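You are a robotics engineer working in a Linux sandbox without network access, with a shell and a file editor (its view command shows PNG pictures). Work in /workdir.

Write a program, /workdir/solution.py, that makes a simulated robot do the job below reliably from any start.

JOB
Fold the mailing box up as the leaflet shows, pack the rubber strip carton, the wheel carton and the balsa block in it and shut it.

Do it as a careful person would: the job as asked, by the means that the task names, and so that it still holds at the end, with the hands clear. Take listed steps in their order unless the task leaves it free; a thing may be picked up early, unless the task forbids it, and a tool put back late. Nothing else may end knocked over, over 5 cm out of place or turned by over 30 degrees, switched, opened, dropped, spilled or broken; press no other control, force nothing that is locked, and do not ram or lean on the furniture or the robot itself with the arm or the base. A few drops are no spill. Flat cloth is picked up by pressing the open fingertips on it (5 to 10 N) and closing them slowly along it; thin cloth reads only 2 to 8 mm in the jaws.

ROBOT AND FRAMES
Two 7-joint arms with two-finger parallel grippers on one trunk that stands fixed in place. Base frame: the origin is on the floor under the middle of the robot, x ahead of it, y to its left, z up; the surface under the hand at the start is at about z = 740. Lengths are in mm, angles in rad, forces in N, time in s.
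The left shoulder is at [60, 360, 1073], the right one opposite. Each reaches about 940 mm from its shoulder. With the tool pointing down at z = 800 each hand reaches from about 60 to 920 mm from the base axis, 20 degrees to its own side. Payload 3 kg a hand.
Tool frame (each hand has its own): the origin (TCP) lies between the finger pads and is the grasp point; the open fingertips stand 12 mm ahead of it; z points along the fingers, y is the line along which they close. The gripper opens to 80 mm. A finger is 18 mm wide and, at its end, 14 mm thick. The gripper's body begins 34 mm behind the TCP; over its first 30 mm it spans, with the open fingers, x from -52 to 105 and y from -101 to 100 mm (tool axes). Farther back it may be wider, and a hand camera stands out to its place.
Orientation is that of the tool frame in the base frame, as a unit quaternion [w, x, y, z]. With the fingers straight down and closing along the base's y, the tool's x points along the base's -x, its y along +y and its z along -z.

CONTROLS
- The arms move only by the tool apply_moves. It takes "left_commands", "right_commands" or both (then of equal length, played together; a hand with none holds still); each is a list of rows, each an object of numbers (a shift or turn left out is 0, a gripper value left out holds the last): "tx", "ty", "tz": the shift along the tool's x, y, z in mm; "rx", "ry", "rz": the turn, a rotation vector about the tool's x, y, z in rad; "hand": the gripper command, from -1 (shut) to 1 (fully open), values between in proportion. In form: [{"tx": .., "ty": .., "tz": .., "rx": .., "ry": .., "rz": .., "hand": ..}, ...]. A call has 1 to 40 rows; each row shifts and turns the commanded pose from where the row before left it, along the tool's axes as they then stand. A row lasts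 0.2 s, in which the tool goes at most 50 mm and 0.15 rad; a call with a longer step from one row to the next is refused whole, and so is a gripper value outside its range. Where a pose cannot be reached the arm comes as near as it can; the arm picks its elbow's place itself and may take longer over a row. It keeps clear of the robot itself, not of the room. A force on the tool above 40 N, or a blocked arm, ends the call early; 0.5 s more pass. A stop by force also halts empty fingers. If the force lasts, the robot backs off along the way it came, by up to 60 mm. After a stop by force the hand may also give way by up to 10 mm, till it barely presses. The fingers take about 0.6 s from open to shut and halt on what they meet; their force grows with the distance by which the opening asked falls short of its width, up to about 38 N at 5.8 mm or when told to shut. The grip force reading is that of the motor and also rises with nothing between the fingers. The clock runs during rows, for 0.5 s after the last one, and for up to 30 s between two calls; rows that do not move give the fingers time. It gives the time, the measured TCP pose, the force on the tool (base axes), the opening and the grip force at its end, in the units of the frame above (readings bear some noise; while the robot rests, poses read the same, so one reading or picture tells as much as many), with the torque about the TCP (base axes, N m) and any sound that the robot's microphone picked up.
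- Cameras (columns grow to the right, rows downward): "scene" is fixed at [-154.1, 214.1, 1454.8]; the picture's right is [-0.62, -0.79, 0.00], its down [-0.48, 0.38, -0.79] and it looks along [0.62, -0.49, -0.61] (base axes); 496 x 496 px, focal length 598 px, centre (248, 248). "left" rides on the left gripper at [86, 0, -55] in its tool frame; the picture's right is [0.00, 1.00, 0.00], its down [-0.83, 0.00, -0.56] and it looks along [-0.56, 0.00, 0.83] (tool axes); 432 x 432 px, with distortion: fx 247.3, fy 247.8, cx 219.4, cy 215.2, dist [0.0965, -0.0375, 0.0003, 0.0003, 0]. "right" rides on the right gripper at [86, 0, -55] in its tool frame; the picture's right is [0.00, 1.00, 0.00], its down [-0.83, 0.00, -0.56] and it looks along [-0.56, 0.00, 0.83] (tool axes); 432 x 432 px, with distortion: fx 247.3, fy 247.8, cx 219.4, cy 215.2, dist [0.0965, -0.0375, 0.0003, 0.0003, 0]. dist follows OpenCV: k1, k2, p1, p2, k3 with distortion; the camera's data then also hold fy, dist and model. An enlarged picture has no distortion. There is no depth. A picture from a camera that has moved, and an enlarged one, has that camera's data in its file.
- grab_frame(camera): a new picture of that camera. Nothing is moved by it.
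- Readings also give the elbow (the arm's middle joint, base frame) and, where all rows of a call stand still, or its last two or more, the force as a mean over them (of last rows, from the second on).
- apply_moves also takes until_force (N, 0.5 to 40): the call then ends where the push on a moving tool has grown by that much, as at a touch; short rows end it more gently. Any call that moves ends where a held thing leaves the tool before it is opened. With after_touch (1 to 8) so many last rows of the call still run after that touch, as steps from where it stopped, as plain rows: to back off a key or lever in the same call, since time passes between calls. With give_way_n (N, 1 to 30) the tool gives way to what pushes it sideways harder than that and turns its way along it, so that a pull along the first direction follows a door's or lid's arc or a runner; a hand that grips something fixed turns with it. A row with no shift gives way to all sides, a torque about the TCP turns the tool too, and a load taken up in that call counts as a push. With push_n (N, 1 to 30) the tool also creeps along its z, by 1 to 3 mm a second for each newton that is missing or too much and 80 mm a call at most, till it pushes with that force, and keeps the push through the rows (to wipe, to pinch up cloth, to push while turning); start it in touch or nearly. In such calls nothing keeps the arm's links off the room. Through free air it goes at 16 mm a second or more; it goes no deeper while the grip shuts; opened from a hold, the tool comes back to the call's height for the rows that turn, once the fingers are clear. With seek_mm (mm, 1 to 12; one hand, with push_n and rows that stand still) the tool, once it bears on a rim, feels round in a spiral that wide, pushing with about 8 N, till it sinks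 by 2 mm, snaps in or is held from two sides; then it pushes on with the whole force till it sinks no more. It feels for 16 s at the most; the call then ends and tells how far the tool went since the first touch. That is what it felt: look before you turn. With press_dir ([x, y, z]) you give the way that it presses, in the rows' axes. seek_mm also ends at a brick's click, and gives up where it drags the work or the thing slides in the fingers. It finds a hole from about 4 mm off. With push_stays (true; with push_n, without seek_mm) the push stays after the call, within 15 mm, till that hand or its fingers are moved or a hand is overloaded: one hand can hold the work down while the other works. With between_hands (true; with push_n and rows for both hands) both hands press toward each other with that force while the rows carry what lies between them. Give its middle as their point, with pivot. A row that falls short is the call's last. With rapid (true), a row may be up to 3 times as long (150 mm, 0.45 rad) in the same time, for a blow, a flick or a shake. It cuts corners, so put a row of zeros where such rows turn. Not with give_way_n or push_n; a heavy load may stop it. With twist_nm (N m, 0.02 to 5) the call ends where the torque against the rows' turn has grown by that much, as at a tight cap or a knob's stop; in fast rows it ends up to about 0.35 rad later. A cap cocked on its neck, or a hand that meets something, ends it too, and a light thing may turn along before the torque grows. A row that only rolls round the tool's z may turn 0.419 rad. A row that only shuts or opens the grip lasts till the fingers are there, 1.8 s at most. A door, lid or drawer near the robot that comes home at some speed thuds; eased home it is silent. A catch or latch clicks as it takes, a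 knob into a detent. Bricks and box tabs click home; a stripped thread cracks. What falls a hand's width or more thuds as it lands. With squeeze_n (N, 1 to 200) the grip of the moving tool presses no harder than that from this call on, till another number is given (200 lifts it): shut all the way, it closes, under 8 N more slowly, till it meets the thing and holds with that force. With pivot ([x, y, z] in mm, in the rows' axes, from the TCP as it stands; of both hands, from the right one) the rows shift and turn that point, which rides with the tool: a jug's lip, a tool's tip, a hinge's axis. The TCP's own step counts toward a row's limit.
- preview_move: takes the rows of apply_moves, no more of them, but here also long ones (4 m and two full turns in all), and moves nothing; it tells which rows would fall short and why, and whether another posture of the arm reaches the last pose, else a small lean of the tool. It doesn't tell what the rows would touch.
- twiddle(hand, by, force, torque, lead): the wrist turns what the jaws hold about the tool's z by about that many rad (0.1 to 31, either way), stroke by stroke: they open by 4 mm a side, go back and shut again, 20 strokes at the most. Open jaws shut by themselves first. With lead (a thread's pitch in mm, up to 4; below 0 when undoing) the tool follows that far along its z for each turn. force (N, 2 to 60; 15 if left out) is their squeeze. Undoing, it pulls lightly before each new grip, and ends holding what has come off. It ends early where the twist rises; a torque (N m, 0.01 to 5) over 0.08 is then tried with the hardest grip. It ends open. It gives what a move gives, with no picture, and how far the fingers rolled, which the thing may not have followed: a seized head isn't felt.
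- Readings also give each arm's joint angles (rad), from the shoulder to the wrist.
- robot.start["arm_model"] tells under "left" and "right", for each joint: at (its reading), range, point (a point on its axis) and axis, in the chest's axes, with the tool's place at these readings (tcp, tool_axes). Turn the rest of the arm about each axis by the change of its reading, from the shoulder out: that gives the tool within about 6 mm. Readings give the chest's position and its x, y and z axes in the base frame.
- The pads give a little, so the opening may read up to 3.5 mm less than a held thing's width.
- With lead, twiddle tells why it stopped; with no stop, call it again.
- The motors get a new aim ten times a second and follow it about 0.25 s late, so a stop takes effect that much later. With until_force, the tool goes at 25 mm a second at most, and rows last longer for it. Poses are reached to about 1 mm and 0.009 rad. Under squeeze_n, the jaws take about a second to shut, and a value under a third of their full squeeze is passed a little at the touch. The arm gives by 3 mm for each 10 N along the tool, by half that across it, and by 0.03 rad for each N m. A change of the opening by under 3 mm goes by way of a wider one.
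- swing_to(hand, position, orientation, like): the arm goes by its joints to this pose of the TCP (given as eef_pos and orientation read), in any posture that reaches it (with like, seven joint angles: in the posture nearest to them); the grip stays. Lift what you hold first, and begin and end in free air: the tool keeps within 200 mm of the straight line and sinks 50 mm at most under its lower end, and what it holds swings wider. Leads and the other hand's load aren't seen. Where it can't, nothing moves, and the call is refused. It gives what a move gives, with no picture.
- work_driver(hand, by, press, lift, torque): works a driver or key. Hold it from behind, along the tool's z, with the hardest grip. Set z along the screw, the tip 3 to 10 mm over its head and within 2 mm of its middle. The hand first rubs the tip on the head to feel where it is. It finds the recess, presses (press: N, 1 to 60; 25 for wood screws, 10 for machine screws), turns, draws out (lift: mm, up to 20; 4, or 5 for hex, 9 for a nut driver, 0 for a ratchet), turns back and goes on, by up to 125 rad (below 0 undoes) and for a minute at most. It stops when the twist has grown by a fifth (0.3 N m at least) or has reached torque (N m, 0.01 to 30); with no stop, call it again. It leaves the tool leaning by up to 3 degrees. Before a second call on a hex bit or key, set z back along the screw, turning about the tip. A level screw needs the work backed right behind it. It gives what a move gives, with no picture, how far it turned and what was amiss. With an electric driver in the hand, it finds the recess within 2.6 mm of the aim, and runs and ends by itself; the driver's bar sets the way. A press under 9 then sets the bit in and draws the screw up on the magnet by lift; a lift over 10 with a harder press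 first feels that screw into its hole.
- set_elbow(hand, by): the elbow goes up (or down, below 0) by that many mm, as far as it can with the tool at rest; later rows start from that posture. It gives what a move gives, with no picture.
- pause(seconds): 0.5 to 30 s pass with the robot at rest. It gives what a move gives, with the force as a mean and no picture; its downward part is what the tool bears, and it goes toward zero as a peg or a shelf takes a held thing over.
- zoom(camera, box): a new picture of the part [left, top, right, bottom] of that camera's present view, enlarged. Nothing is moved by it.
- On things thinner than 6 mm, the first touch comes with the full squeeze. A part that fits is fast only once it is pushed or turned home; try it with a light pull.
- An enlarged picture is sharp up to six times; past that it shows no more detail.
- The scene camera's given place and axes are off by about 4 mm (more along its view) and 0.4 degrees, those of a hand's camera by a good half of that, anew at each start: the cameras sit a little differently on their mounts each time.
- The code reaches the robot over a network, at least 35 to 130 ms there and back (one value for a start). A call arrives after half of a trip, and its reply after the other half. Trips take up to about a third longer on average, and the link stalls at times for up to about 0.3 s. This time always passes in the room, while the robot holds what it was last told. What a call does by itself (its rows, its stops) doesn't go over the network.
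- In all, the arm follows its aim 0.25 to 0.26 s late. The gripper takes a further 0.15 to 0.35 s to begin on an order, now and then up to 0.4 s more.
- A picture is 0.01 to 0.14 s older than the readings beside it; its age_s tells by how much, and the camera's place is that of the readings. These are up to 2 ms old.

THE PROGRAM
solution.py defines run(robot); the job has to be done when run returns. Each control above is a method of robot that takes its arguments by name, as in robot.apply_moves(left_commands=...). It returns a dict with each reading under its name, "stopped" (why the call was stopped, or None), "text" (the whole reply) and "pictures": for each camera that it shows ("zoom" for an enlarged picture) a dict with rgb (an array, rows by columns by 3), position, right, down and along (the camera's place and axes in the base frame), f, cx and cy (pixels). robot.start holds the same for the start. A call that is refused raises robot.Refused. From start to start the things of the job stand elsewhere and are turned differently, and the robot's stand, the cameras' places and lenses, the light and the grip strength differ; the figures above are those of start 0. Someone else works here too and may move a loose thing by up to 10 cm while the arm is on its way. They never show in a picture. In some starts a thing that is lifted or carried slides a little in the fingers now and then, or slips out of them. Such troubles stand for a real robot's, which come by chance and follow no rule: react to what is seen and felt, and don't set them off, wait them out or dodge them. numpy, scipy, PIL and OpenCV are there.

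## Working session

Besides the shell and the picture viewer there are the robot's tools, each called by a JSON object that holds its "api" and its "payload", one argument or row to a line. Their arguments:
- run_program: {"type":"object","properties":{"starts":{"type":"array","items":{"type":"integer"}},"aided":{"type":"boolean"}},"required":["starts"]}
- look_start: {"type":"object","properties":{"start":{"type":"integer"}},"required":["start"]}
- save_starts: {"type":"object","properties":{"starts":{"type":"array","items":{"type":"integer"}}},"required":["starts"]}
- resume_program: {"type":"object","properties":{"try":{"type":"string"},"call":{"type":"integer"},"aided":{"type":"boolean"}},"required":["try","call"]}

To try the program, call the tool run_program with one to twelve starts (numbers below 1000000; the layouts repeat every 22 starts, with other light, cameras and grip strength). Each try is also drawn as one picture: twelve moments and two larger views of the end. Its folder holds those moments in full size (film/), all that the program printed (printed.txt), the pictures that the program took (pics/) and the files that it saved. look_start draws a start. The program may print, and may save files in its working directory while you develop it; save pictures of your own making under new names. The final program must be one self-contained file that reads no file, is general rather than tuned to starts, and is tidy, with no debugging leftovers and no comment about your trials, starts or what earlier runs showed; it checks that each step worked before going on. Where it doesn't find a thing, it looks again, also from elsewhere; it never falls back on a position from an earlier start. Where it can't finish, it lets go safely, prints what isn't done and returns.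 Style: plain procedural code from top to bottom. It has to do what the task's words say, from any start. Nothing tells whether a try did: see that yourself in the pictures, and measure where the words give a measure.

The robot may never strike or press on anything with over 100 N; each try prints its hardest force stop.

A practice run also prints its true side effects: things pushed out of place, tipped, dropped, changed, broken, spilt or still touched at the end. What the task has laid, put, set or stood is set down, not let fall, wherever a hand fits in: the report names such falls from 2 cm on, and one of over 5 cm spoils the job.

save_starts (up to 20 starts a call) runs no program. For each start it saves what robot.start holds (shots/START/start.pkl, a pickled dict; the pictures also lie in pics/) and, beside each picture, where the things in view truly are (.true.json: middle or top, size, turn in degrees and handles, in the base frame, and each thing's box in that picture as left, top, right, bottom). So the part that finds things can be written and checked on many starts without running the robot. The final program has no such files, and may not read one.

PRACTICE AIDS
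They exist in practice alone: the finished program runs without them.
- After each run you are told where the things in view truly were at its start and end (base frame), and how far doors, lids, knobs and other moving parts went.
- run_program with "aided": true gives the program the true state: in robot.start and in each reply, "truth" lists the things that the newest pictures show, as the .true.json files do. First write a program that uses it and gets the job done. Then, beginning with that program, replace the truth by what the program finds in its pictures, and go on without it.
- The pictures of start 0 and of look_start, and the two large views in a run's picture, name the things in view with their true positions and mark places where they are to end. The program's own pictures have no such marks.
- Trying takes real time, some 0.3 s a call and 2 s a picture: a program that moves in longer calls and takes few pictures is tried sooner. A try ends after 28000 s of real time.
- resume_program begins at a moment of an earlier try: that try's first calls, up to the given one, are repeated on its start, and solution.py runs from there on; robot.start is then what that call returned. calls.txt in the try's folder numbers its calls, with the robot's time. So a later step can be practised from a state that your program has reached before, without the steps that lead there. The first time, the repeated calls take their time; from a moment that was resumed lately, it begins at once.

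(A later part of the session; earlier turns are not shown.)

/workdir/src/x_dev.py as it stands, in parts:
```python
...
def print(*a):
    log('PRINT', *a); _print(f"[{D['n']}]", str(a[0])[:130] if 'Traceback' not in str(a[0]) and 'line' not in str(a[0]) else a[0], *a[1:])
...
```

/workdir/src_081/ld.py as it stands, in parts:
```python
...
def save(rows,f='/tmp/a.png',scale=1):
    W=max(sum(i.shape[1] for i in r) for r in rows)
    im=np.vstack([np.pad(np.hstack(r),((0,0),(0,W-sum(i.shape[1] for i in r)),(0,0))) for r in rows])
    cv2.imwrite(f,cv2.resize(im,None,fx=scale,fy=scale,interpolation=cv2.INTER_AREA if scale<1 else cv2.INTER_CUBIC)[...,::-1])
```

```bash
cd /workdir; grep -h " thing " runs/084_*/log.txt | python3 -c "
import sys,re,numpy as np
E=[]
for l in sys.stdin:
    m=re.search(r'err \[\s*(\S+)\s+(\S+?)\s*\]',l)
    if m:
        e=np.hypot(float(m[1]),float(m[2])); E.append(e)
        if e>22: print(l.strip()[:130])
    elif 'None' in l: print(l.strip()[:100])
print(len(E),np.percentile(E,[50,90,99]))"; echo; grep "wheel\|CARRY" runs/084_start105/log.txt | head -12 | cut -c1-130; echo == 118; grep -B4 -A2 "STOP" runs/084_start118/log.txt | cut -c1-210; echo == 102; grep -B7 "no safe way" runs/084_start102/log.txt | grep -v " \. " | cut -c1-200; echo == 120;  grep -B7 "no safe way" runs/084_start120/log.txt | grep -v " \. "| cut -c1-200
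```

```text
[228 428s] thing rubber strip carton [ 740. -162.   20.] score 0.17 (70, 45, 28) z 754.0 err [-21.  -8.] 0
271 [ 2.          5.36003731 18.03535131]

[19 34s] thing wheel carton [692. -64. 208.] score 0.32   err [ 2. -1.] 1
[21 46s] thing wheel carton [692. -64. 208.] score 0.36   err [ 2. -1.] 1
[112 202s] thing wheel carton [690. -62. 208.] score 0.65   err [0. 1.] 1
[133 247s] thing wheel carton [688. -64. 208.] score 0.52   err [-2. -1.] 1
[139 264s] thing wheel carton [690. -62. 208.] score 0.81   err [0. 1.] 1
[139 264s] CARRY [618.1 157.1  85.9] [525. 120.   0.]
[147 279s] thing wheel carton [692. -64. 208.] score 0.68   err [ 2. -1.] 1
[298 552s] ===== 9 pack the wheel carton
[300 557s] thing wheel carton [690. -64. 208.] score 0.68   err [ 0. -1.] 1
[313 582s] thing wheel carton [481.2 107.4 272. ] score 0.86   err [0.2 5.4] 3
[313 582s] thing wheel carton [482.3  99.2 268. ] score 0.89   err [ 1.3 -2.8] -1
[313 582s] done pack the wheel carton cpu 3 LS89 RS90 LF90 RF90 LB95 RB95 FW89 WT81 IW98 box off [-0.   0.4] yaw 0.6 z 0 tilt 0
== 118
[206 409s]    . r tips [ -26.  -124.7   76.9] F [ 0.5 -0.1  0.6] w 0.0 | other F [ 0.2  2.1 17.3] | LS85 RS90 LF89 RF85 LB95 RB95 WT9 | box off [1.1 3.2] yaw -0.0 z 0 tilt 0
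[207 411s]    . r tips [ -25.4 -187.9   15.1] F [ 0.5  0.1 -0.1] w 0.0 | other F [-0.6  3.3 17.6] | LS85 RS90 LF89 RF85 LB95 RB95 WT9 | box off [1.1 3.2] yaw -0.0 z 0 tilt 0
[208 412s]    . r tips [ -25.  -200.1    4.4] F [-0.5  0.2  0.1] w 0.0 | other F [-1.4  2.4 18.9] | LS85 RS90 LF89 RF85 LB95 RB95 WT9 | box off [1.1 3.2] yaw -0.0 z 0 tilt 0
[209 413s]    . r tips [ -25.2 -196.6    2.5] F [-0.  -0.2 -0.1] w 0.0 | other F [ 0.   3.8 17.8] | LS85 RS90 LF89 RF85 LB95 RB95 WT9 | box off [1.1 3.2] yaw -0.0 z 0 tilt 0
[210 415s] STOP apply_moves stopped in row 3 (right hand): the force on the tool passed its limit at 40 N (the readings are from after the
[210 415s]    . r tips [ -25.2 -191.7    0.1] F [ 1.1 -0.5  0. ] w 0.0 | other F [-0.3  0.5  0.4] | LS85 RS90 LF89 RF85 LB95 RB95 WT9 | box off [2.1 2.2] yaw -0.0 z 1 tilt 0
[210 415s] GAP [(21, 22, 136), (21, 21, 137), (22, 22, 142), (22, 21, 145)] J [[-0.581, 0.864, 0.799, 2.084, -0.735, 0.48, -0.892], [-0.351, 0.84, 0.846, 2.201, -1.148, 0.656, -1.791]] T [[0.0, 0.04, -0.01], [0
--
[259 495s]    . l tips [ -59.5 -343.1    6.4] F [0.2 0.  0.9] w 64.6 | other F [-1.4  0.1  0.1] | LS89 RS91 LF90 RF90 LB95 RB95 FW89 WT80 IW99 | box off [2.3 1.1] yaw 0.3 z 0 tilt 0
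[260 497s]    . l tips [ -59.1 -343.1    6.7] F [ 0.4  0.4 -0.7] w 43.6 | other F [0.3 0.  0.2] | LS89 RS91 LF90 RF90 LB95 RB95 FW89 WT80 IW99 | box off [2.3 1.1] yaw 0.3 z 0 tilt 0
[261 501s]    . l tips [-4.  42.3 78.2] F [ 0.  -0.6  0. ] w 43.6 | other F [ 0.1  0.  -0.8] | LS89 RS91 LF90 RF90 LB95 RB95 FW89 WT80 IW99 | box off [2.3 1.1] yaw 0.3 z 0 tilt 0
[262 504s]    . l tips [-3.4 43.  23.9] F [-0.9 -0.4 -1. ] w 43.6 | other F [-1.  -0.3  0.3] | LS89 RS91 LF90 RF90 LB95 RB95 FW89 WT80 IW99 | box off [2.3 1.1] yaw 0.3 z 0 tilt 0
[263 506s] STOP apply_moves stopped in row 7 (left hand): the force on the tool changed by as much as was asked; the commanded pose now li
[263 506s]    . l tips [-2.9 42.1  9.7] F [0.5 0.4 0.4] w 43.6 | other F [ 1.  -0.2  0. ] | LS89 RS91 LF90 RF90 LB95 RB95 FW89 WT80 IW99 | box off [2.3 1.1] yaw 0.3 z 0 tilt 0
[264 508s]    . l tips [-3.6 43.1  9.8] F [-0.5  0.1 -0.5] w 50.6 | other F [-0.4  0.3  0.3] | LS89 RS91 LF90 RF90 LB95 RB95 FW89 WT80 IW99 | box off [2.3 1.1] yaw 0.3 z 0 tilt 0
--
[274 526s]    . r tips [ 127.7 -306.4    7.3] F [-0.7  1.1 -0.2] w 65.2 | other F [-0.6  0.   0.1] | LS89 RS91 LF90 RF90 LB95 RB95 FW89 WT80 IW99 | box off [ 1.4 -0.6] yaw -0.1 z 0 tilt 0
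[275 528s]    . r tips [ 127.4 -305.9    7.8] F [-1.2 -0.9  3.1] w 43.4 | other F [-0.4  1.5  0.7] | LS89 RS91 LF90 RF90 LB95 RB95 FW89 WT80 IW99 | box off [ 1.4 -0.6] yaw -0.1 z 0 tilt 0
[276 532s]    . r tips [-44.9 -17.8  77.4] F [-0.3  0.2 -0.7] w 43.4 | other F [-0.1 -0.4 -0.7] | LS89 RS91 LF90 RF90 LB95 RB95 FW89 WT80 IW99 | box off [ 1.4 -0.6] yaw -0.1 z 0 tilt 0
[277 535s]    . r tips [-45.1 -17.3  24.1] F [-0.5  0.  -0.4] w 43.4 | other F [-0.2  0.5  0.5] | LS89 RS91 LF90 RF90 LB95 RB95 FW89 WT80 IW99 | box off [ 1.4 -0.6] yaw -0.1 z 0 tilt 0
[278 537s] STOP apply_moves stopped in row 7 (right hand): the force on the tool changed by as much as was asked; the commanded pose now l
[278 537s]    . r tips [-44.6 -17.6  11.3] F [-0.1 -0.1  0.4] w 43.4 | other F [-0.7 -0.7 -0.6] | LS89 RS91 LF90 RF90 LB95 RB95 FW89 WT80 IW99 | box off [ 1.4 -0.6] yaw -0.1 z 0 tilt 0
[279 538s]    . r tips [-44.7 -17.6  11.2] F [ 0.1  0.4 -0.3] w 51.4 | other F [-0.2  0.9 -0.6] | LS89 RS91 LF90 RF90 LB95 RB95 FW89 WT80 IW99 | box off [-2.6 -1.6] yaw -0.1 z 0 tilt 0
--
[289 555s]    . l tips [  -9.3 -244.3    7.1] F [ 0.2 -1.  -0.1] w 54.8 | other F [0.  0.  0.5] | LS89 RS91 LF90 RF90 LB95 RB95 FW89 WT80 IW99 | box off [0.9 0.4] yaw 0.5 z 0 tilt 0
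[290 557s]    . l tips [  -9.6 -244.6    7.2] F [ 0.  0. -1.] w 34.6 | other F [ 0.4 -0.1 -0.9] | LS89 RS91 LF90 RF90 LB95 RB95 FW89 WT80 IW99 | box off [0.9 0.4] yaw 0.5 z 0 tilt 0
[291 560s]    . l tips [ 31.3 -24.   77.3] F [-0.2 -0.  -0.3] w 34.6 | other F [-0.   0.4 -0.2] | LS89 RS91 LF90 RF90 LB95 RB95 FW89 WT80 IW99 | box off [0.9 0.4] yaw 0.5 z 0 tilt 0
[292 563s]    . l tips [ 31.4 -24.3  24.1] F [0.4 0.1 0.3] w 34.6 | other F [-0.1 -0.9 -0.3] | LS89 RS91 LF90 RF90 LB95 RB95 FW89 WT80 IW99 | box off [0.9 0.4] yaw 0.5 z 0 tilt 0
[293 565s] STOP apply_moves stopped in row 7 (left hand): the force on the tool changed by as much as was asked; the commanded pose now li
[293 565s]    . l tips [ 32.3 -24.8  10.4] F [-0.3  0.5  0.4] w 34.6 | other F [0.6 0.4 0.1] | LS89 RS91 LF90 RF90 LB95 RB95 FW89 WT80 IW99 | box off [0.9 0.4] yaw 0.5 z 0 tilt 0
[294 566s]    . l tips [ 31.9 -24.4  10.3] F [ 0.1  0.1 -0.5] w 41.2 | other F [-0.   0.1  0. ] | LS89 RS91 LF90 RF90 LB95 RB95 FW89 WT80 IW99 | box off [ 2.  -2.6] yaw -0.5 z 0 tilt 0
== 102
[152 292s] done fold in the right front ear cpu 2 LS78 RS78 LF90 RF88 box off [-0.5  0.2] yaw 0.4 z 1 tilt 0
[152 292s] ===== 5 fold in the left back ear
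[152 292s] go l90 r-90@0,-60
[152 292s] REFUSED swing_to it found no way there; nothing moved
[153 296s] REFUSED swing_to it found no way there; nothing moved
[154 297s] REFUSED swing_to it found no way there; nothing moved
[155 299s] REFUSED swing_to it found no way there; nothing moved
[155 299s] PRINT fold in the left back ear: no safe way for the arms
[155 299s] go l90@0,45 r-
[157 301s] fit 0.79 (109, 138) moved [0.6 0.1 0. ] box off [-1.1  0.3] yaw 0.4 z 1 tilt 0
[157 301s] go l0 r-90@0,-105
[157 301s] REFUSED swing_to it found no way there; nothing moved
[158 304s] REFUSED swing_to it found no way there; nothing moved
[159 306s] REFUSED swing_to it found no way there; nothing moved
[160 307s] REFUSED swing_to it found no way there; nothing moved
[160 307s] PRINT fold in the left back ear: no safe way for the arms
== 120
[116 226s] go l90@0,45 r-
[118 228s] fit 0.94 (92, 98) moved [-0.2  0.1  0. ] box off [0.6 0.7] yaw -0.0 z 1 tilt 0
[118 228s] go r0 l90@0,148
[118 228s] REFUSED swing_to it found no way there; nothing moved
[119 231s] REFUSED swing_to it found no way there; nothing moved
[120 232s] REFUSED swing_to it found no way there; nothing moved
[121 234s] REFUSED swing_to it found no way there; nothing moved
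[121 234s] PRINT fold in the left front ear: no safe way for the arms
[121 234s] go r90@0,45 l-
[124 245s] fit 0.94 (94, 100) moved [ 1.   0.6 -0. ] box off [-0.6  0.7] yaw 0.0 z 1 tilt 0
[124 245s] go r180 l-90@0,148
[124 245s] REFUSED swing_to it found no way there; nothing moved
[125 247s] REFUSED swing_to it found no way there; nothing moved
[126 249s] REFUSED swing_to it found no way there; nothing moved
[127 250s] REFUSED swing_to it found no way there; nothing moved
[127 250s] PRINT fold in the left front ear: no safe way for the arms
```

```bash
cd /workdir/runs/081_start105; sed -n '95,112p' calls.txt | awk '{printf "%s:%s:%s ", $1,$2,substr($4,1,5)}'; python3 - <<'E'
from PIL import Image
a=[Image.open(f).convert('RGB') for f in ('film/03_138s.png','film/04_208s.png','pics/117_right.png')]
im=Image.new('RGB',(1400,500)); x=0
for b in a: im.paste(b,(x,0)); x+=b.size[0]
im.crop((0,0,1400,500)).save('/tmp/a.png')
E
cd /workdir; sed -n '/===== 3/,/===== 4/p' runs/084_start105/log.txt | grep -v " \. " | cut -c1-140
```

```text
95:185.2:grab_ 96:185.2:grab_ 97:187.2:apply 98:188.8:apply 99:189.9:apply 100:191.8:apply 101:196.6:apply 102:197.5:apply 103:208.1:pause 104:209.4:apply 105:209.5:previ 106:210.7:apply 107:210.7:previ 108:212.8:apply 109:217.8:swing 110:222.3:swing 111:222.3:grab_ 112:226.0:swing [112 202s] ===== 3 fold in the left front ear
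[112 202s] go l90 r90@0,245
[116 211s] fit 0.9 (111, 123) moved [-0.5 -0.3  0.5] box off [-0.4 -0.5] yaw -0.4 z 0 tilt 0
[130 240s] go l90@0,45 r-
[133 247s] fit 0.85 (87, 102) moved [ 0.5  0.7 -0.5] box off [-0.1  0.1] yaw 0.1 z 1 tilt 0
[133 247s] thing wheel carton [688. -64. 208.] score 0.52   err [-2. -1.] 1
[133 247s] angle left front ear 86.0 score 0.17 | LS78 RS84 LF88 RF-5 RB-5
[133 247s] done fold in the left front ear cpu 3 LS78 RS84 LF88 RF-5 RB-5 box off [-0.1  0.1] yaw 0.1 z 1 tilt 0
[133 247s] ===== 4 fold in the right front ear
```

View /tmp/a.png

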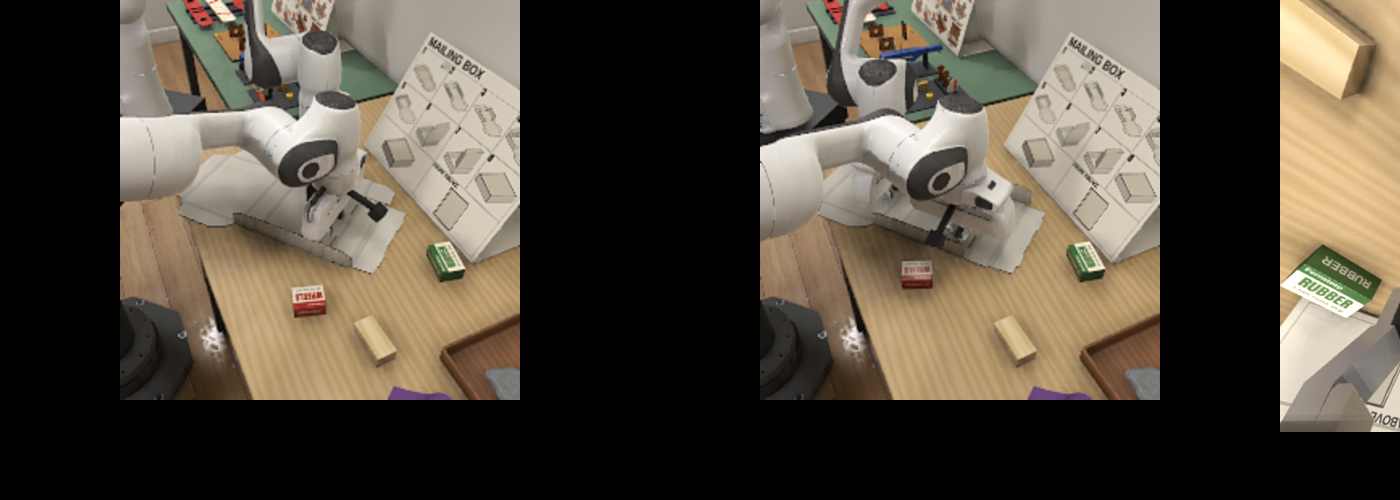

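```bash
cd /workdir/src; ./mk a_base.py b_arm.py c_model.py d_plan.py e_move.py f_see.py g_find.py h_things.py i_look.py j_carry.py k_fold.py l_pack.py m_lid.py n_run.py; cd ..; wc solution.py; awk 'length>120' solution.py | wc -l; python3 -m py_compile solution.py && echo ok; grep -n "truth\|open(\|imwrite\|pickle\|DEV\|debug" solution.py | head; cat src/mk; ls runs | tail -5
```

```text
 1847 12062 92682 solution.py
0
ok
#!/bin/sh
cd /workdir/src; cat "$@" > /workdir/solution.py
084_start116
084_start117
084_start118
084_start119
084_start120
```

```bash
cd /workdir; cp solution.py solution_085.py; cp -r src src_085; sed -n 1,330p solution.py
```

```text
"""Fold the mailing box, pack the two cartons and the balsa block in it and shut it.

Lengths are in mm and angles in degrees unless said otherwise. A pose is (position, rotation matrix).
The box's frame stands on the table under the middle of the bottom panel, with y toward the lid.
A step that goes wrong raises RuntimeError; the hands then back off, look again and repeat it.
"""
import heapq

import cv2
import numpy as np
from scipy.optimize import least_squares
from scipy.spatial.transform import Rotation

TABLE = 740.0
TIP = 12.3                  # from the TCP to the fingertips
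CARD = 3.0
HOVER = 130.0               # fingertip height between steps
UP = np.array([0.0, 0.0, 1.0])
SIDE = {"left": 1, "right": -1}
OTHER = {"left": "right", "right": "left"}

S = {}                      # the robot, its last readings and all that is known of the table


# ---------------------------------------------------------------- geometry

def vec(*values):
    return np.array(values, float)


def sin(degrees):
    return np.sin(np.radians(degrees))


def cos(degrees):
    return np.cos(np.radians(degrees))


def heading(azimuth):
    return vec(cos(azimuth), sin(azimuth), 0)


def turn(axis, degrees):
    return Rotation.from_rotvec(np.radians(degrees) * np.asarray(axis, float)).as_matrix()


def tool(camera, lean=0, toward=0):
    """Fingers down, the camera on the side of one azimuth, the wrist leaning toward another."""
    return turn(heading(toward + 90), lean) @ turn(UP, camera - 180) @ np.diag([-1.0, 1, -1])


def frame(place=None):
    """The pose of a place (x, y, yaw) on the table; the box's if none is given."""
    x, y, yaw = S["box"] if place is None else place
    return vec(x, y, TABLE), turn(UP, yaw)


def to_base(points, place=None):
    origin, axes = frame(place)
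    return np.asarray(points, float) @ axes.T + origin


def to_box(points, place=None):
    origin, axes = frame(place)
    return (np.asarray(points, float) - origin) @ axes


def tips_at(point, rotation, place=None):
    """The TCP pose that puts the middle of the fingertips at a point; both are given in the box's frame."""
    return to_base(vec(*point) - TIP * rotation[:, 2], place), frame(place)[1] @ rotation


def raised(pose, by):
    return pose[0] + by * UP, pose[1]


def half_width(rotation, direction):
    """How far the shut fingertips reach from their middle in a direction."""
    return 9 * abs(rotation[:, 0] @ direction) + 13.3 * abs(rotation[:, 1] @ direction)


def rotation_vector(matrix):
    return Rotation.from_matrix(matrix).as_rotvec()


# ---------------------------------------------------------------- the arms' shape

LINKS = [(0, 0, 0), (0, 0, -1), (0, 316, 1), (82.5, 0, 1), (-82.5, 384, -1), (0, 0, 1), (88, 0, 1)]
JOINT_SIGN = vec(1, 1, 1, -1, 1, -1, 1)
JOINT_LOW = vec(-2.86, -1.72, -2.86, 0.1, -2.86, -0.57, -3.64)
JOINT_HIGH = vec(2.86, 1.72, 2.86, 3.03, 2.86, 3.12, 2.07)
JOINT_SEED = vec(-1.33, 0.47, 1.51, 2.56, -0.77, 0.7, -0.77)
# Balls that fill an arm: link, centre in that link's frame, radius. The last two are the fingers.
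BALLS = np.array(
    [(2, 0, 0, -60, 58), (2, 0, 0, -110, 60), (2, 82, 60, 0, 56), (2, 82, 20, 0, 56),
     (3, 0, 0, 20, 56), (3, 0, 0, 60, 56), (3, -82, 100, 0, 58), (3, -82, 60, 0, 56),
     (4, 0, 30, 0, 52), (4, 0, 82, 0, 55), (4, 0, 0, -220, 56), (4, 0, 45, -180, 45),
     (4, 0, 75, -135, 34), (4, 0, 85, -90, 33), (4, 0, 90, -50, 34), (4, 0, -10, 0, 52),
     (5, 88, 36, 0, 46), (5, 88, 0, 0, 46), (5, 88, -20, 0, 45), (5, 44, 0, 0, 48), (6, 0, 0, 75, 46)]
    + [(7, 0, y, z, 25) for y in (-81, -49, -16, 16, 49, 81) for z in (-59, -80)]
    + [(7, -38, 0, -60, 19), (7, -38, 0, -76, 19), (7, 86, 0, -58, 22), (7, 60, 0, -72, 14), (7, 38, 0, -85, 14),
       (7, 0, 0, -22, 22), (7, 0, 0, 0, 16)], float)
BALL_LINK = BALLS[:, 0].astype(int)


def link_frames(hand, joints):
    """The frames of the seven links and of the tool. The left arm is the right one's mirror image."""
    at = np.eye(4)
    at[:3, 3] = 60, -360, 1073
    frames = []
    for (a, d, twist), angle in zip(LINKS, joints * JOINT_SIGN + [0, 0, 0, 0, 0, np.pi, 0]):
        flat, c, s = 1.0 - abs(twist), np.cos(angle), np.sin(angle)
        at = at @ np.array([[c, -s, 0, a], [s * flat, c * flat, -twist, -d * twist],
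                            [s * twist, c * twist, flat, d * flat], [0, 0, 0, 1]])
        frames.append(at)
    frames = np.array(frames + [at @ np.array([[-1, 0, 0, 0], [0, -1, 0, 0], [0, 0, 1, 207.0], [0, 0, 0, 1]])])
    if hand == "left":
        frames[:, 1, :] *= -1
        frames[7, :3, 1] *= -1
    return frames


def balls_of(hand, joints):
    frames = link_frames(hand, joints)[BALL_LINK]
    return np.einsum("nij,nj->ni", frames[:, :3, :3], BALLS[:, 1:4]) + frames[:, :3, 3]


def arm_gap(one, other):
    """The least gap between two arms; either may be a stack of postures."""
    apart = np.linalg.norm(one[..., :, None, :] - other[..., None, :, :], axis=-1)
    return (apart - BALLS[:, 4, None] - BALLS[:, 4]).min()


def swivel_of(hand, frames):
    """How far the elbow is swung outward from upright."""
    shoulder, elbow, wrist = frames[[0, 3, 5], :3, 3]
    along = (wrist - shoulder) / np.linalg.norm(wrist - shoulder)
    out = vec(-along[1], along[0], 0) / np.hypot(along[0], along[1])
    return np.degrees(np.arctan2((elbow - shoulder) @ out * SIDE[hand], (elbow - shoulder) @ np.cross(along, out)))


def joints_for(hand, pose, joints, swivel=None):
    """Damped inverse kinematics from a nearby posture. Gives the joints and whether they reach the pose."""
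    for _ in range(60):
        frames = link_frames(hand, joints)
        shift, spin = (pose[0] - frames[7, :3, 3]) / 1000, rotation_vector(pose[1] @ frames[7, :3, :3].T)
        far, askew = np.linalg.norm(shift), np.linalg.norm(spin)
        swing = 0 if swivel is None else np.radians(swivel - swivel_of(hand, frames))
        if far < 0.0004 and askew < 0.002 and abs(swing) < 0.02:
            break
        axes = frames[:7, :3, 2] * JOINT_SIGN[:, None] * -SIDE[hand]
        jacobian = np.r_[np.cross(axes, frames[7, :3, 3] - frames[:7, :3, 3]).T / 1000, axes.T]
        inverse = jacobian.T @ np.linalg.inv(jacobian @ jacobian.T + 1e-4 * np.eye(6))
        change = inverse @ np.r_[shift, spin] / max(1, far / 0.05, askew / 0.2)
        if swivel is not None:
            along, upper = frames[5, :3, 3] - frames[0, :3, 3], frames[3, :3, 3] - frames[0, :3, 3]
            way = np.cross(along / np.linalg.norm(along), upper) * -SIDE[hand]
            slope = np.r_[np.cross(axes[:3], upper) @ way / (way @ way), 0, 0, 0, 0]
            free = slope - inverse @ jacobian @ slope
            change += free * np.clip(swing, -0.15, 0.15) / max(slope @ free, 0.02)
        joints = np.clip(joints + change, JOINT_LOW, JOINT_HIGH)
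    return joints, far < 0.002 and askew < 0.01


def posture_for(hand, pose, swivel):
    """Joints for a pose with the elbow up, found without a nearby posture."""
    joints = JOINT_SEED.copy()
    frames = link_frames(hand, joints)
    wanted, has = pose[0] - frames[0, :3, 3], frames[7, :3, 3] - frames[0, :3, 3]
    joints[0] -= SIDE[hand] * (np.arctan2(wanted[1], wanted[0]) - np.arctan2(has[1], has[0]))
    x = link_frames(hand, joints)[7, :3, :3].T @ pose[1][:, 0]
    middle = (JOINT_LOW[6] + JOINT_HIGH[6]) / 2
    joints[6] = (joints[6] - SIDE[hand] * np.arctan2(x[1], x[0]) - middle + np.pi) % (2 * np.pi) - np.pi + middle
    joints, reached = joints_for(hand, pose, np.clip(joints, JOINT_LOW, JOINT_HIGH), swivel)
    if not reached and abs(joints[6] - middle) > JOINT_HIGH[6] - middle - 0.02:
        joints[6] = 2 * middle - joints[6]
        joints, reached = joints_for(hand, pose, joints, swivel)
    return joints, reached


# ---------------------------------------------------------------- the box and the things

# Each panel of the flat blank: its parent, a point of its crease, the azimuth from the crease outward, its outline.
PANELS = {
    "bottom": (None, (0, 0), 0, [(-96.5, -79), (96.5, -79), (96.5, 79), (-96.5, 79)]),
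    "front wall": ("bottom", (0, -79), -90, [(-98, -79), (-98, -124.5), (98, -124.5), (98, -79)]),
    "wall top": ("front wall", (0, -124.5), -90, [(-94, -124.5), (-94, -130.7), (94, -130.7), (94, -124.5)]),
    "inner wall": ("wall top", (0, -130.7), -90, [(-94, -130.7), (-91, -174.6), (91, -174.6), (94, -130.7)]),
    "back wall": ("bottom", (0, 79), 90, [(-96.5, 79), (-96.5, 124), (96.5, 124), (96.5, 79)]),
    "lid": ("back wall", (0, 124), 90, [(-92, 124), (-92, 272), (92, 272), (92, 124)]),
    "flap": ("lid", (0, 272), 90, [(-88, 272), (-76, 310), (76, 310), (88, 272)]),
}
SIDES = {-1: "left side", 1: "right side"}
WINGS = {-1: "left wing", 1: "right wing"}
EARS = {(-1, -1): "left front ear", (1, -1): "right front ear", (-1, 1): "left back ear", (1, 1): "right back ear"}
for sx in (-1, 1):
    PANELS[SIDES[sx]] = ("bottom", (96.5 * sx, 0), 90 - 90 * sx,
                         [(x * sx, y) for x, y in ((96.5, -75.6), (141.5, -75.6), (141.5, 75.6), (96.5, 75.6))])
    wing = (92, 130.5), (106, 136.5), (118, 149), (129, 171), (129, 251.5), (92, 266)
    PANELS[WINGS[sx]] = ("lid", (92 * sx, 0), 90 - 90 * sx, [(x * sx, y) for x, y in wing])
    for sy, end in ((-1, 135), (1, 128)):
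        ear = (99.7, 75.6), (99.7, end), (130, end), (140, end - 20), (140, 75.6)
        PANELS[EARS[sx, sy]] = (SIDES[sx], (0, 75.6 * sy), 90 * sy, [(x * sx, y * sy) for x, y in ear])
# For the panels that come to stand with a cut edge uppermost: at which corner of the outline that edge begins.
TOP_EDGE = {**dict.fromkeys(["flap", *SIDES.values()], 1), **dict.fromkeys([*WINGS.values(), *EARS.values()], 3)}

# Each thing to pack: its size and its place (x, y, yaw) in the box, which leaves room for the fingers.
THINGS = {
    "rubber strip carton": ((70, 45, 28), (-3, 43, 0)),
    "wheel carton": ((55, 45, 26), (-44, -18, 90)),
    "balsa block": ((75, 35, 25), (32, -24, 0)),
}


def panel_frames(angles):
    """For each panel, the rotation and shift that take it from the flat blank to where it is folded."""
    frames = {"bottom": (np.eye(3), np.zeros(3))}
    for name, (parent, crease, outward, _) in PANELS.items():
        if parent:
            rotation, shift = frames[parent]
            fold, pivot = turn(heading(outward - 90), angles[name]), vec(*crease, CARD / 2)
            frames[name] = rotation @ fold, rotation @ (pivot - fold @ pivot) + shift
    return frames


def lies_flat(name):
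    return name is None or abs(S["angles"][name]) < 3 and lies_flat(PANELS[name][0])


def inside(outline, points):
    """Which points lie within a convex outline."""
    corners = np.array(outline, float)
    edges, rays = np.roll(corners, -1, 0) - corners, points[..., None, :2] - corners
    crossed = edges[:, 0] * rays[..., 1] - edges[:, 1] * rays[..., 0]
    return (crossed >= 0).all(-1) | (crossed <= 0).all(-1)


# ---------------------------------------------------------------- planning

CELL = 4.0                  # the maps of the table: cell size, first corner, cells along x and y
MAP_CORNER = vec(60, -900)
MAP_SHAPE = (290, 450)
PARK = {hand: (vec(440, 600 * side, 1120), tool(90 * side)) for hand, side in SIDE.items()}


def map_at(grid, points):
    cells = np.round((points[..., :2] - MAP_CORNER) / CELL).astype(int)
    return grid[np.clip(cells[..., 0], 0, MAP_SHAPE[0] - 1), np.clip(cells[..., 1], 0, MAP_SHAPE[1] - 1)]


def block_gap(points, centre, axes, half):
    return np.linalg.norm(np.maximum(abs((points - centre) @ axes) - half, 0), axis=-1)


def room_gap(balls, spare=()):
    """The least gap of an arm's postures to all around it, apart from the panels and things in spare."""
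    radius = BALLS[:, 4]
    gaps = [(balls[..., :-2, 2] - radius[:-2] - TABLE).min()]
    for height, away in S["clutter"]:
        gaps.append((np.hypot(map_at(away, balls), np.maximum(balls[..., 2] - TABLE - height, 0)) - radius).min())
    gaps.append((block_gap(balls, vec(60, 0, 650), np.eye(3), vec(78, 360, 162)) - radius).min())   # the robot's trunk
    for side in SIDE.values():
        gaps.append((block_gap(balls, vec(60, 360 * side, 900), np.eye(3), vec(105, 105, 230)) - radius)[..., 4:].min())
    for name, place in S["things"].items():
        if name not in spare:
            gaps.append((block_gap(balls, *frame(place), THINGS[name][0] / vec(2, 2, 1)) - radius).min())
    if S["box"] is not None:
        in_box = to_box(balls)
        for name, (rotation, shift) in panel_frames(S["angles"]).items():
            if name not in spare and not lies_flat(name):
                low, high = np.min(PANELS[name][3], 0), np.max(PANELS[name][3], 0)
                middle = rotation @ vec(*(low + high) / 2, CARD / 2) + shift
                gap = block_gap(in_box, middle, rotation, vec(*(high - low) / 2, CARD / 2)) - radius
                gaps.append(gap[..., :-2].min())
                gaps[-1] += 12 * (gaps[-1] > 0)             # the box is known closely, so it needs less room
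        if S["packed"] and "bottom" not in spare:
            gaps.append((block_gap(in_box, np.zeros(3), np.eye(3), vec(60, 70, 31)) - radius)[..., :-2].min())
    return min(gaps)


def key_of(hand, option):
    return hand, *(np.round(option.get(field, 0), 1).tobytes() for field in ("rotation", "point", "at"))


def pose_key(hand, pose):
    return hand, *np.round(pose[0] / 20), *np.round(2 * pose[1][:, 0])


def postures(hand, option):
    """The ways in which an arm goes through an option's poses: each with its merit, first joints and balls."""
    ways = []
    reach = max(np.linalg.norm(p - 207 * r[:, 2] - vec(60, 360 * SIDE[hand], 1073)) for p, r in option["poses"])
    barred = any(pose_key(hand, pose) in S["barred"] for pose in option["poses"])
    if option.get("hand", hand) != hand or reach > 810 or barred:
        return ways
    cost = option.get("cost", 0) + 20 * S["tried"].count(key_of(hand, option))    # a step is repeated another way
    for swivel in (15, 35, 55, 75):
        joints, reached = posture_for(hand, option["poses"][0], swivel)
        path = [joints]
        for pose in option["poses"][1:]:
            if reached:
                joints, reached = joints_for(hand, pose, joints)
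                path.append(joints)
        path = np.array(path)
        margin = min((path - JOINT_LOW).min(), (JOINT_HIGH - path).min(), (path[:, 3].min() - 0.6) / 2)
        folded = path[0, 3] > 2.97 - 0.0024 * swivel or path[:, 3].max() > 2.94     # the arm would meet itself
        if reached and margin > 0.04 and not folded:
            balls = np.array([balls_of(hand, joints) for joints in path])
            room = room_gap(balls, option.get("spare", ()))
            if room > 2:
                merit = 100 * min(margin, 0.3) + 2 * min(room, 14) - 0.05 * abs(swivel - 40) - cost
                ways.append((merit, path[0], balls))
    return ways


def choose(works, holds=None):
    """The best option for a working hand and for the other one, which is parked if it has nothing to hold; or None."""
    best = None
    for hand, other in OTHER.items():
        working = [(way, option) for option in works for way in postures(hand, option)]
        others = [{"poses": [PARK[other]]}] if holds is None else holds
        holding = [(way, option) for option in others for way in postures(other, option)] if working else []
        for work_way, work in working:
            for hold_way, hold in holding:
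                merit = work_way[0] + hold_way[0]
                if work.get("pair") == hold.get("pair") and (best is None or merit + 35 > best[0]):
                    gap = arm_gap(work_way[2][:, None], hold_way[2])
                    if gap > 10 and (best is None or merit + min(gap, 35) > best[0]):
                        best = (merit + min(gap, 35), dict(work, hand=hand, joints=work_way[1]),
                                dict(hold, hand=other, joints=hold_way[1]))
```

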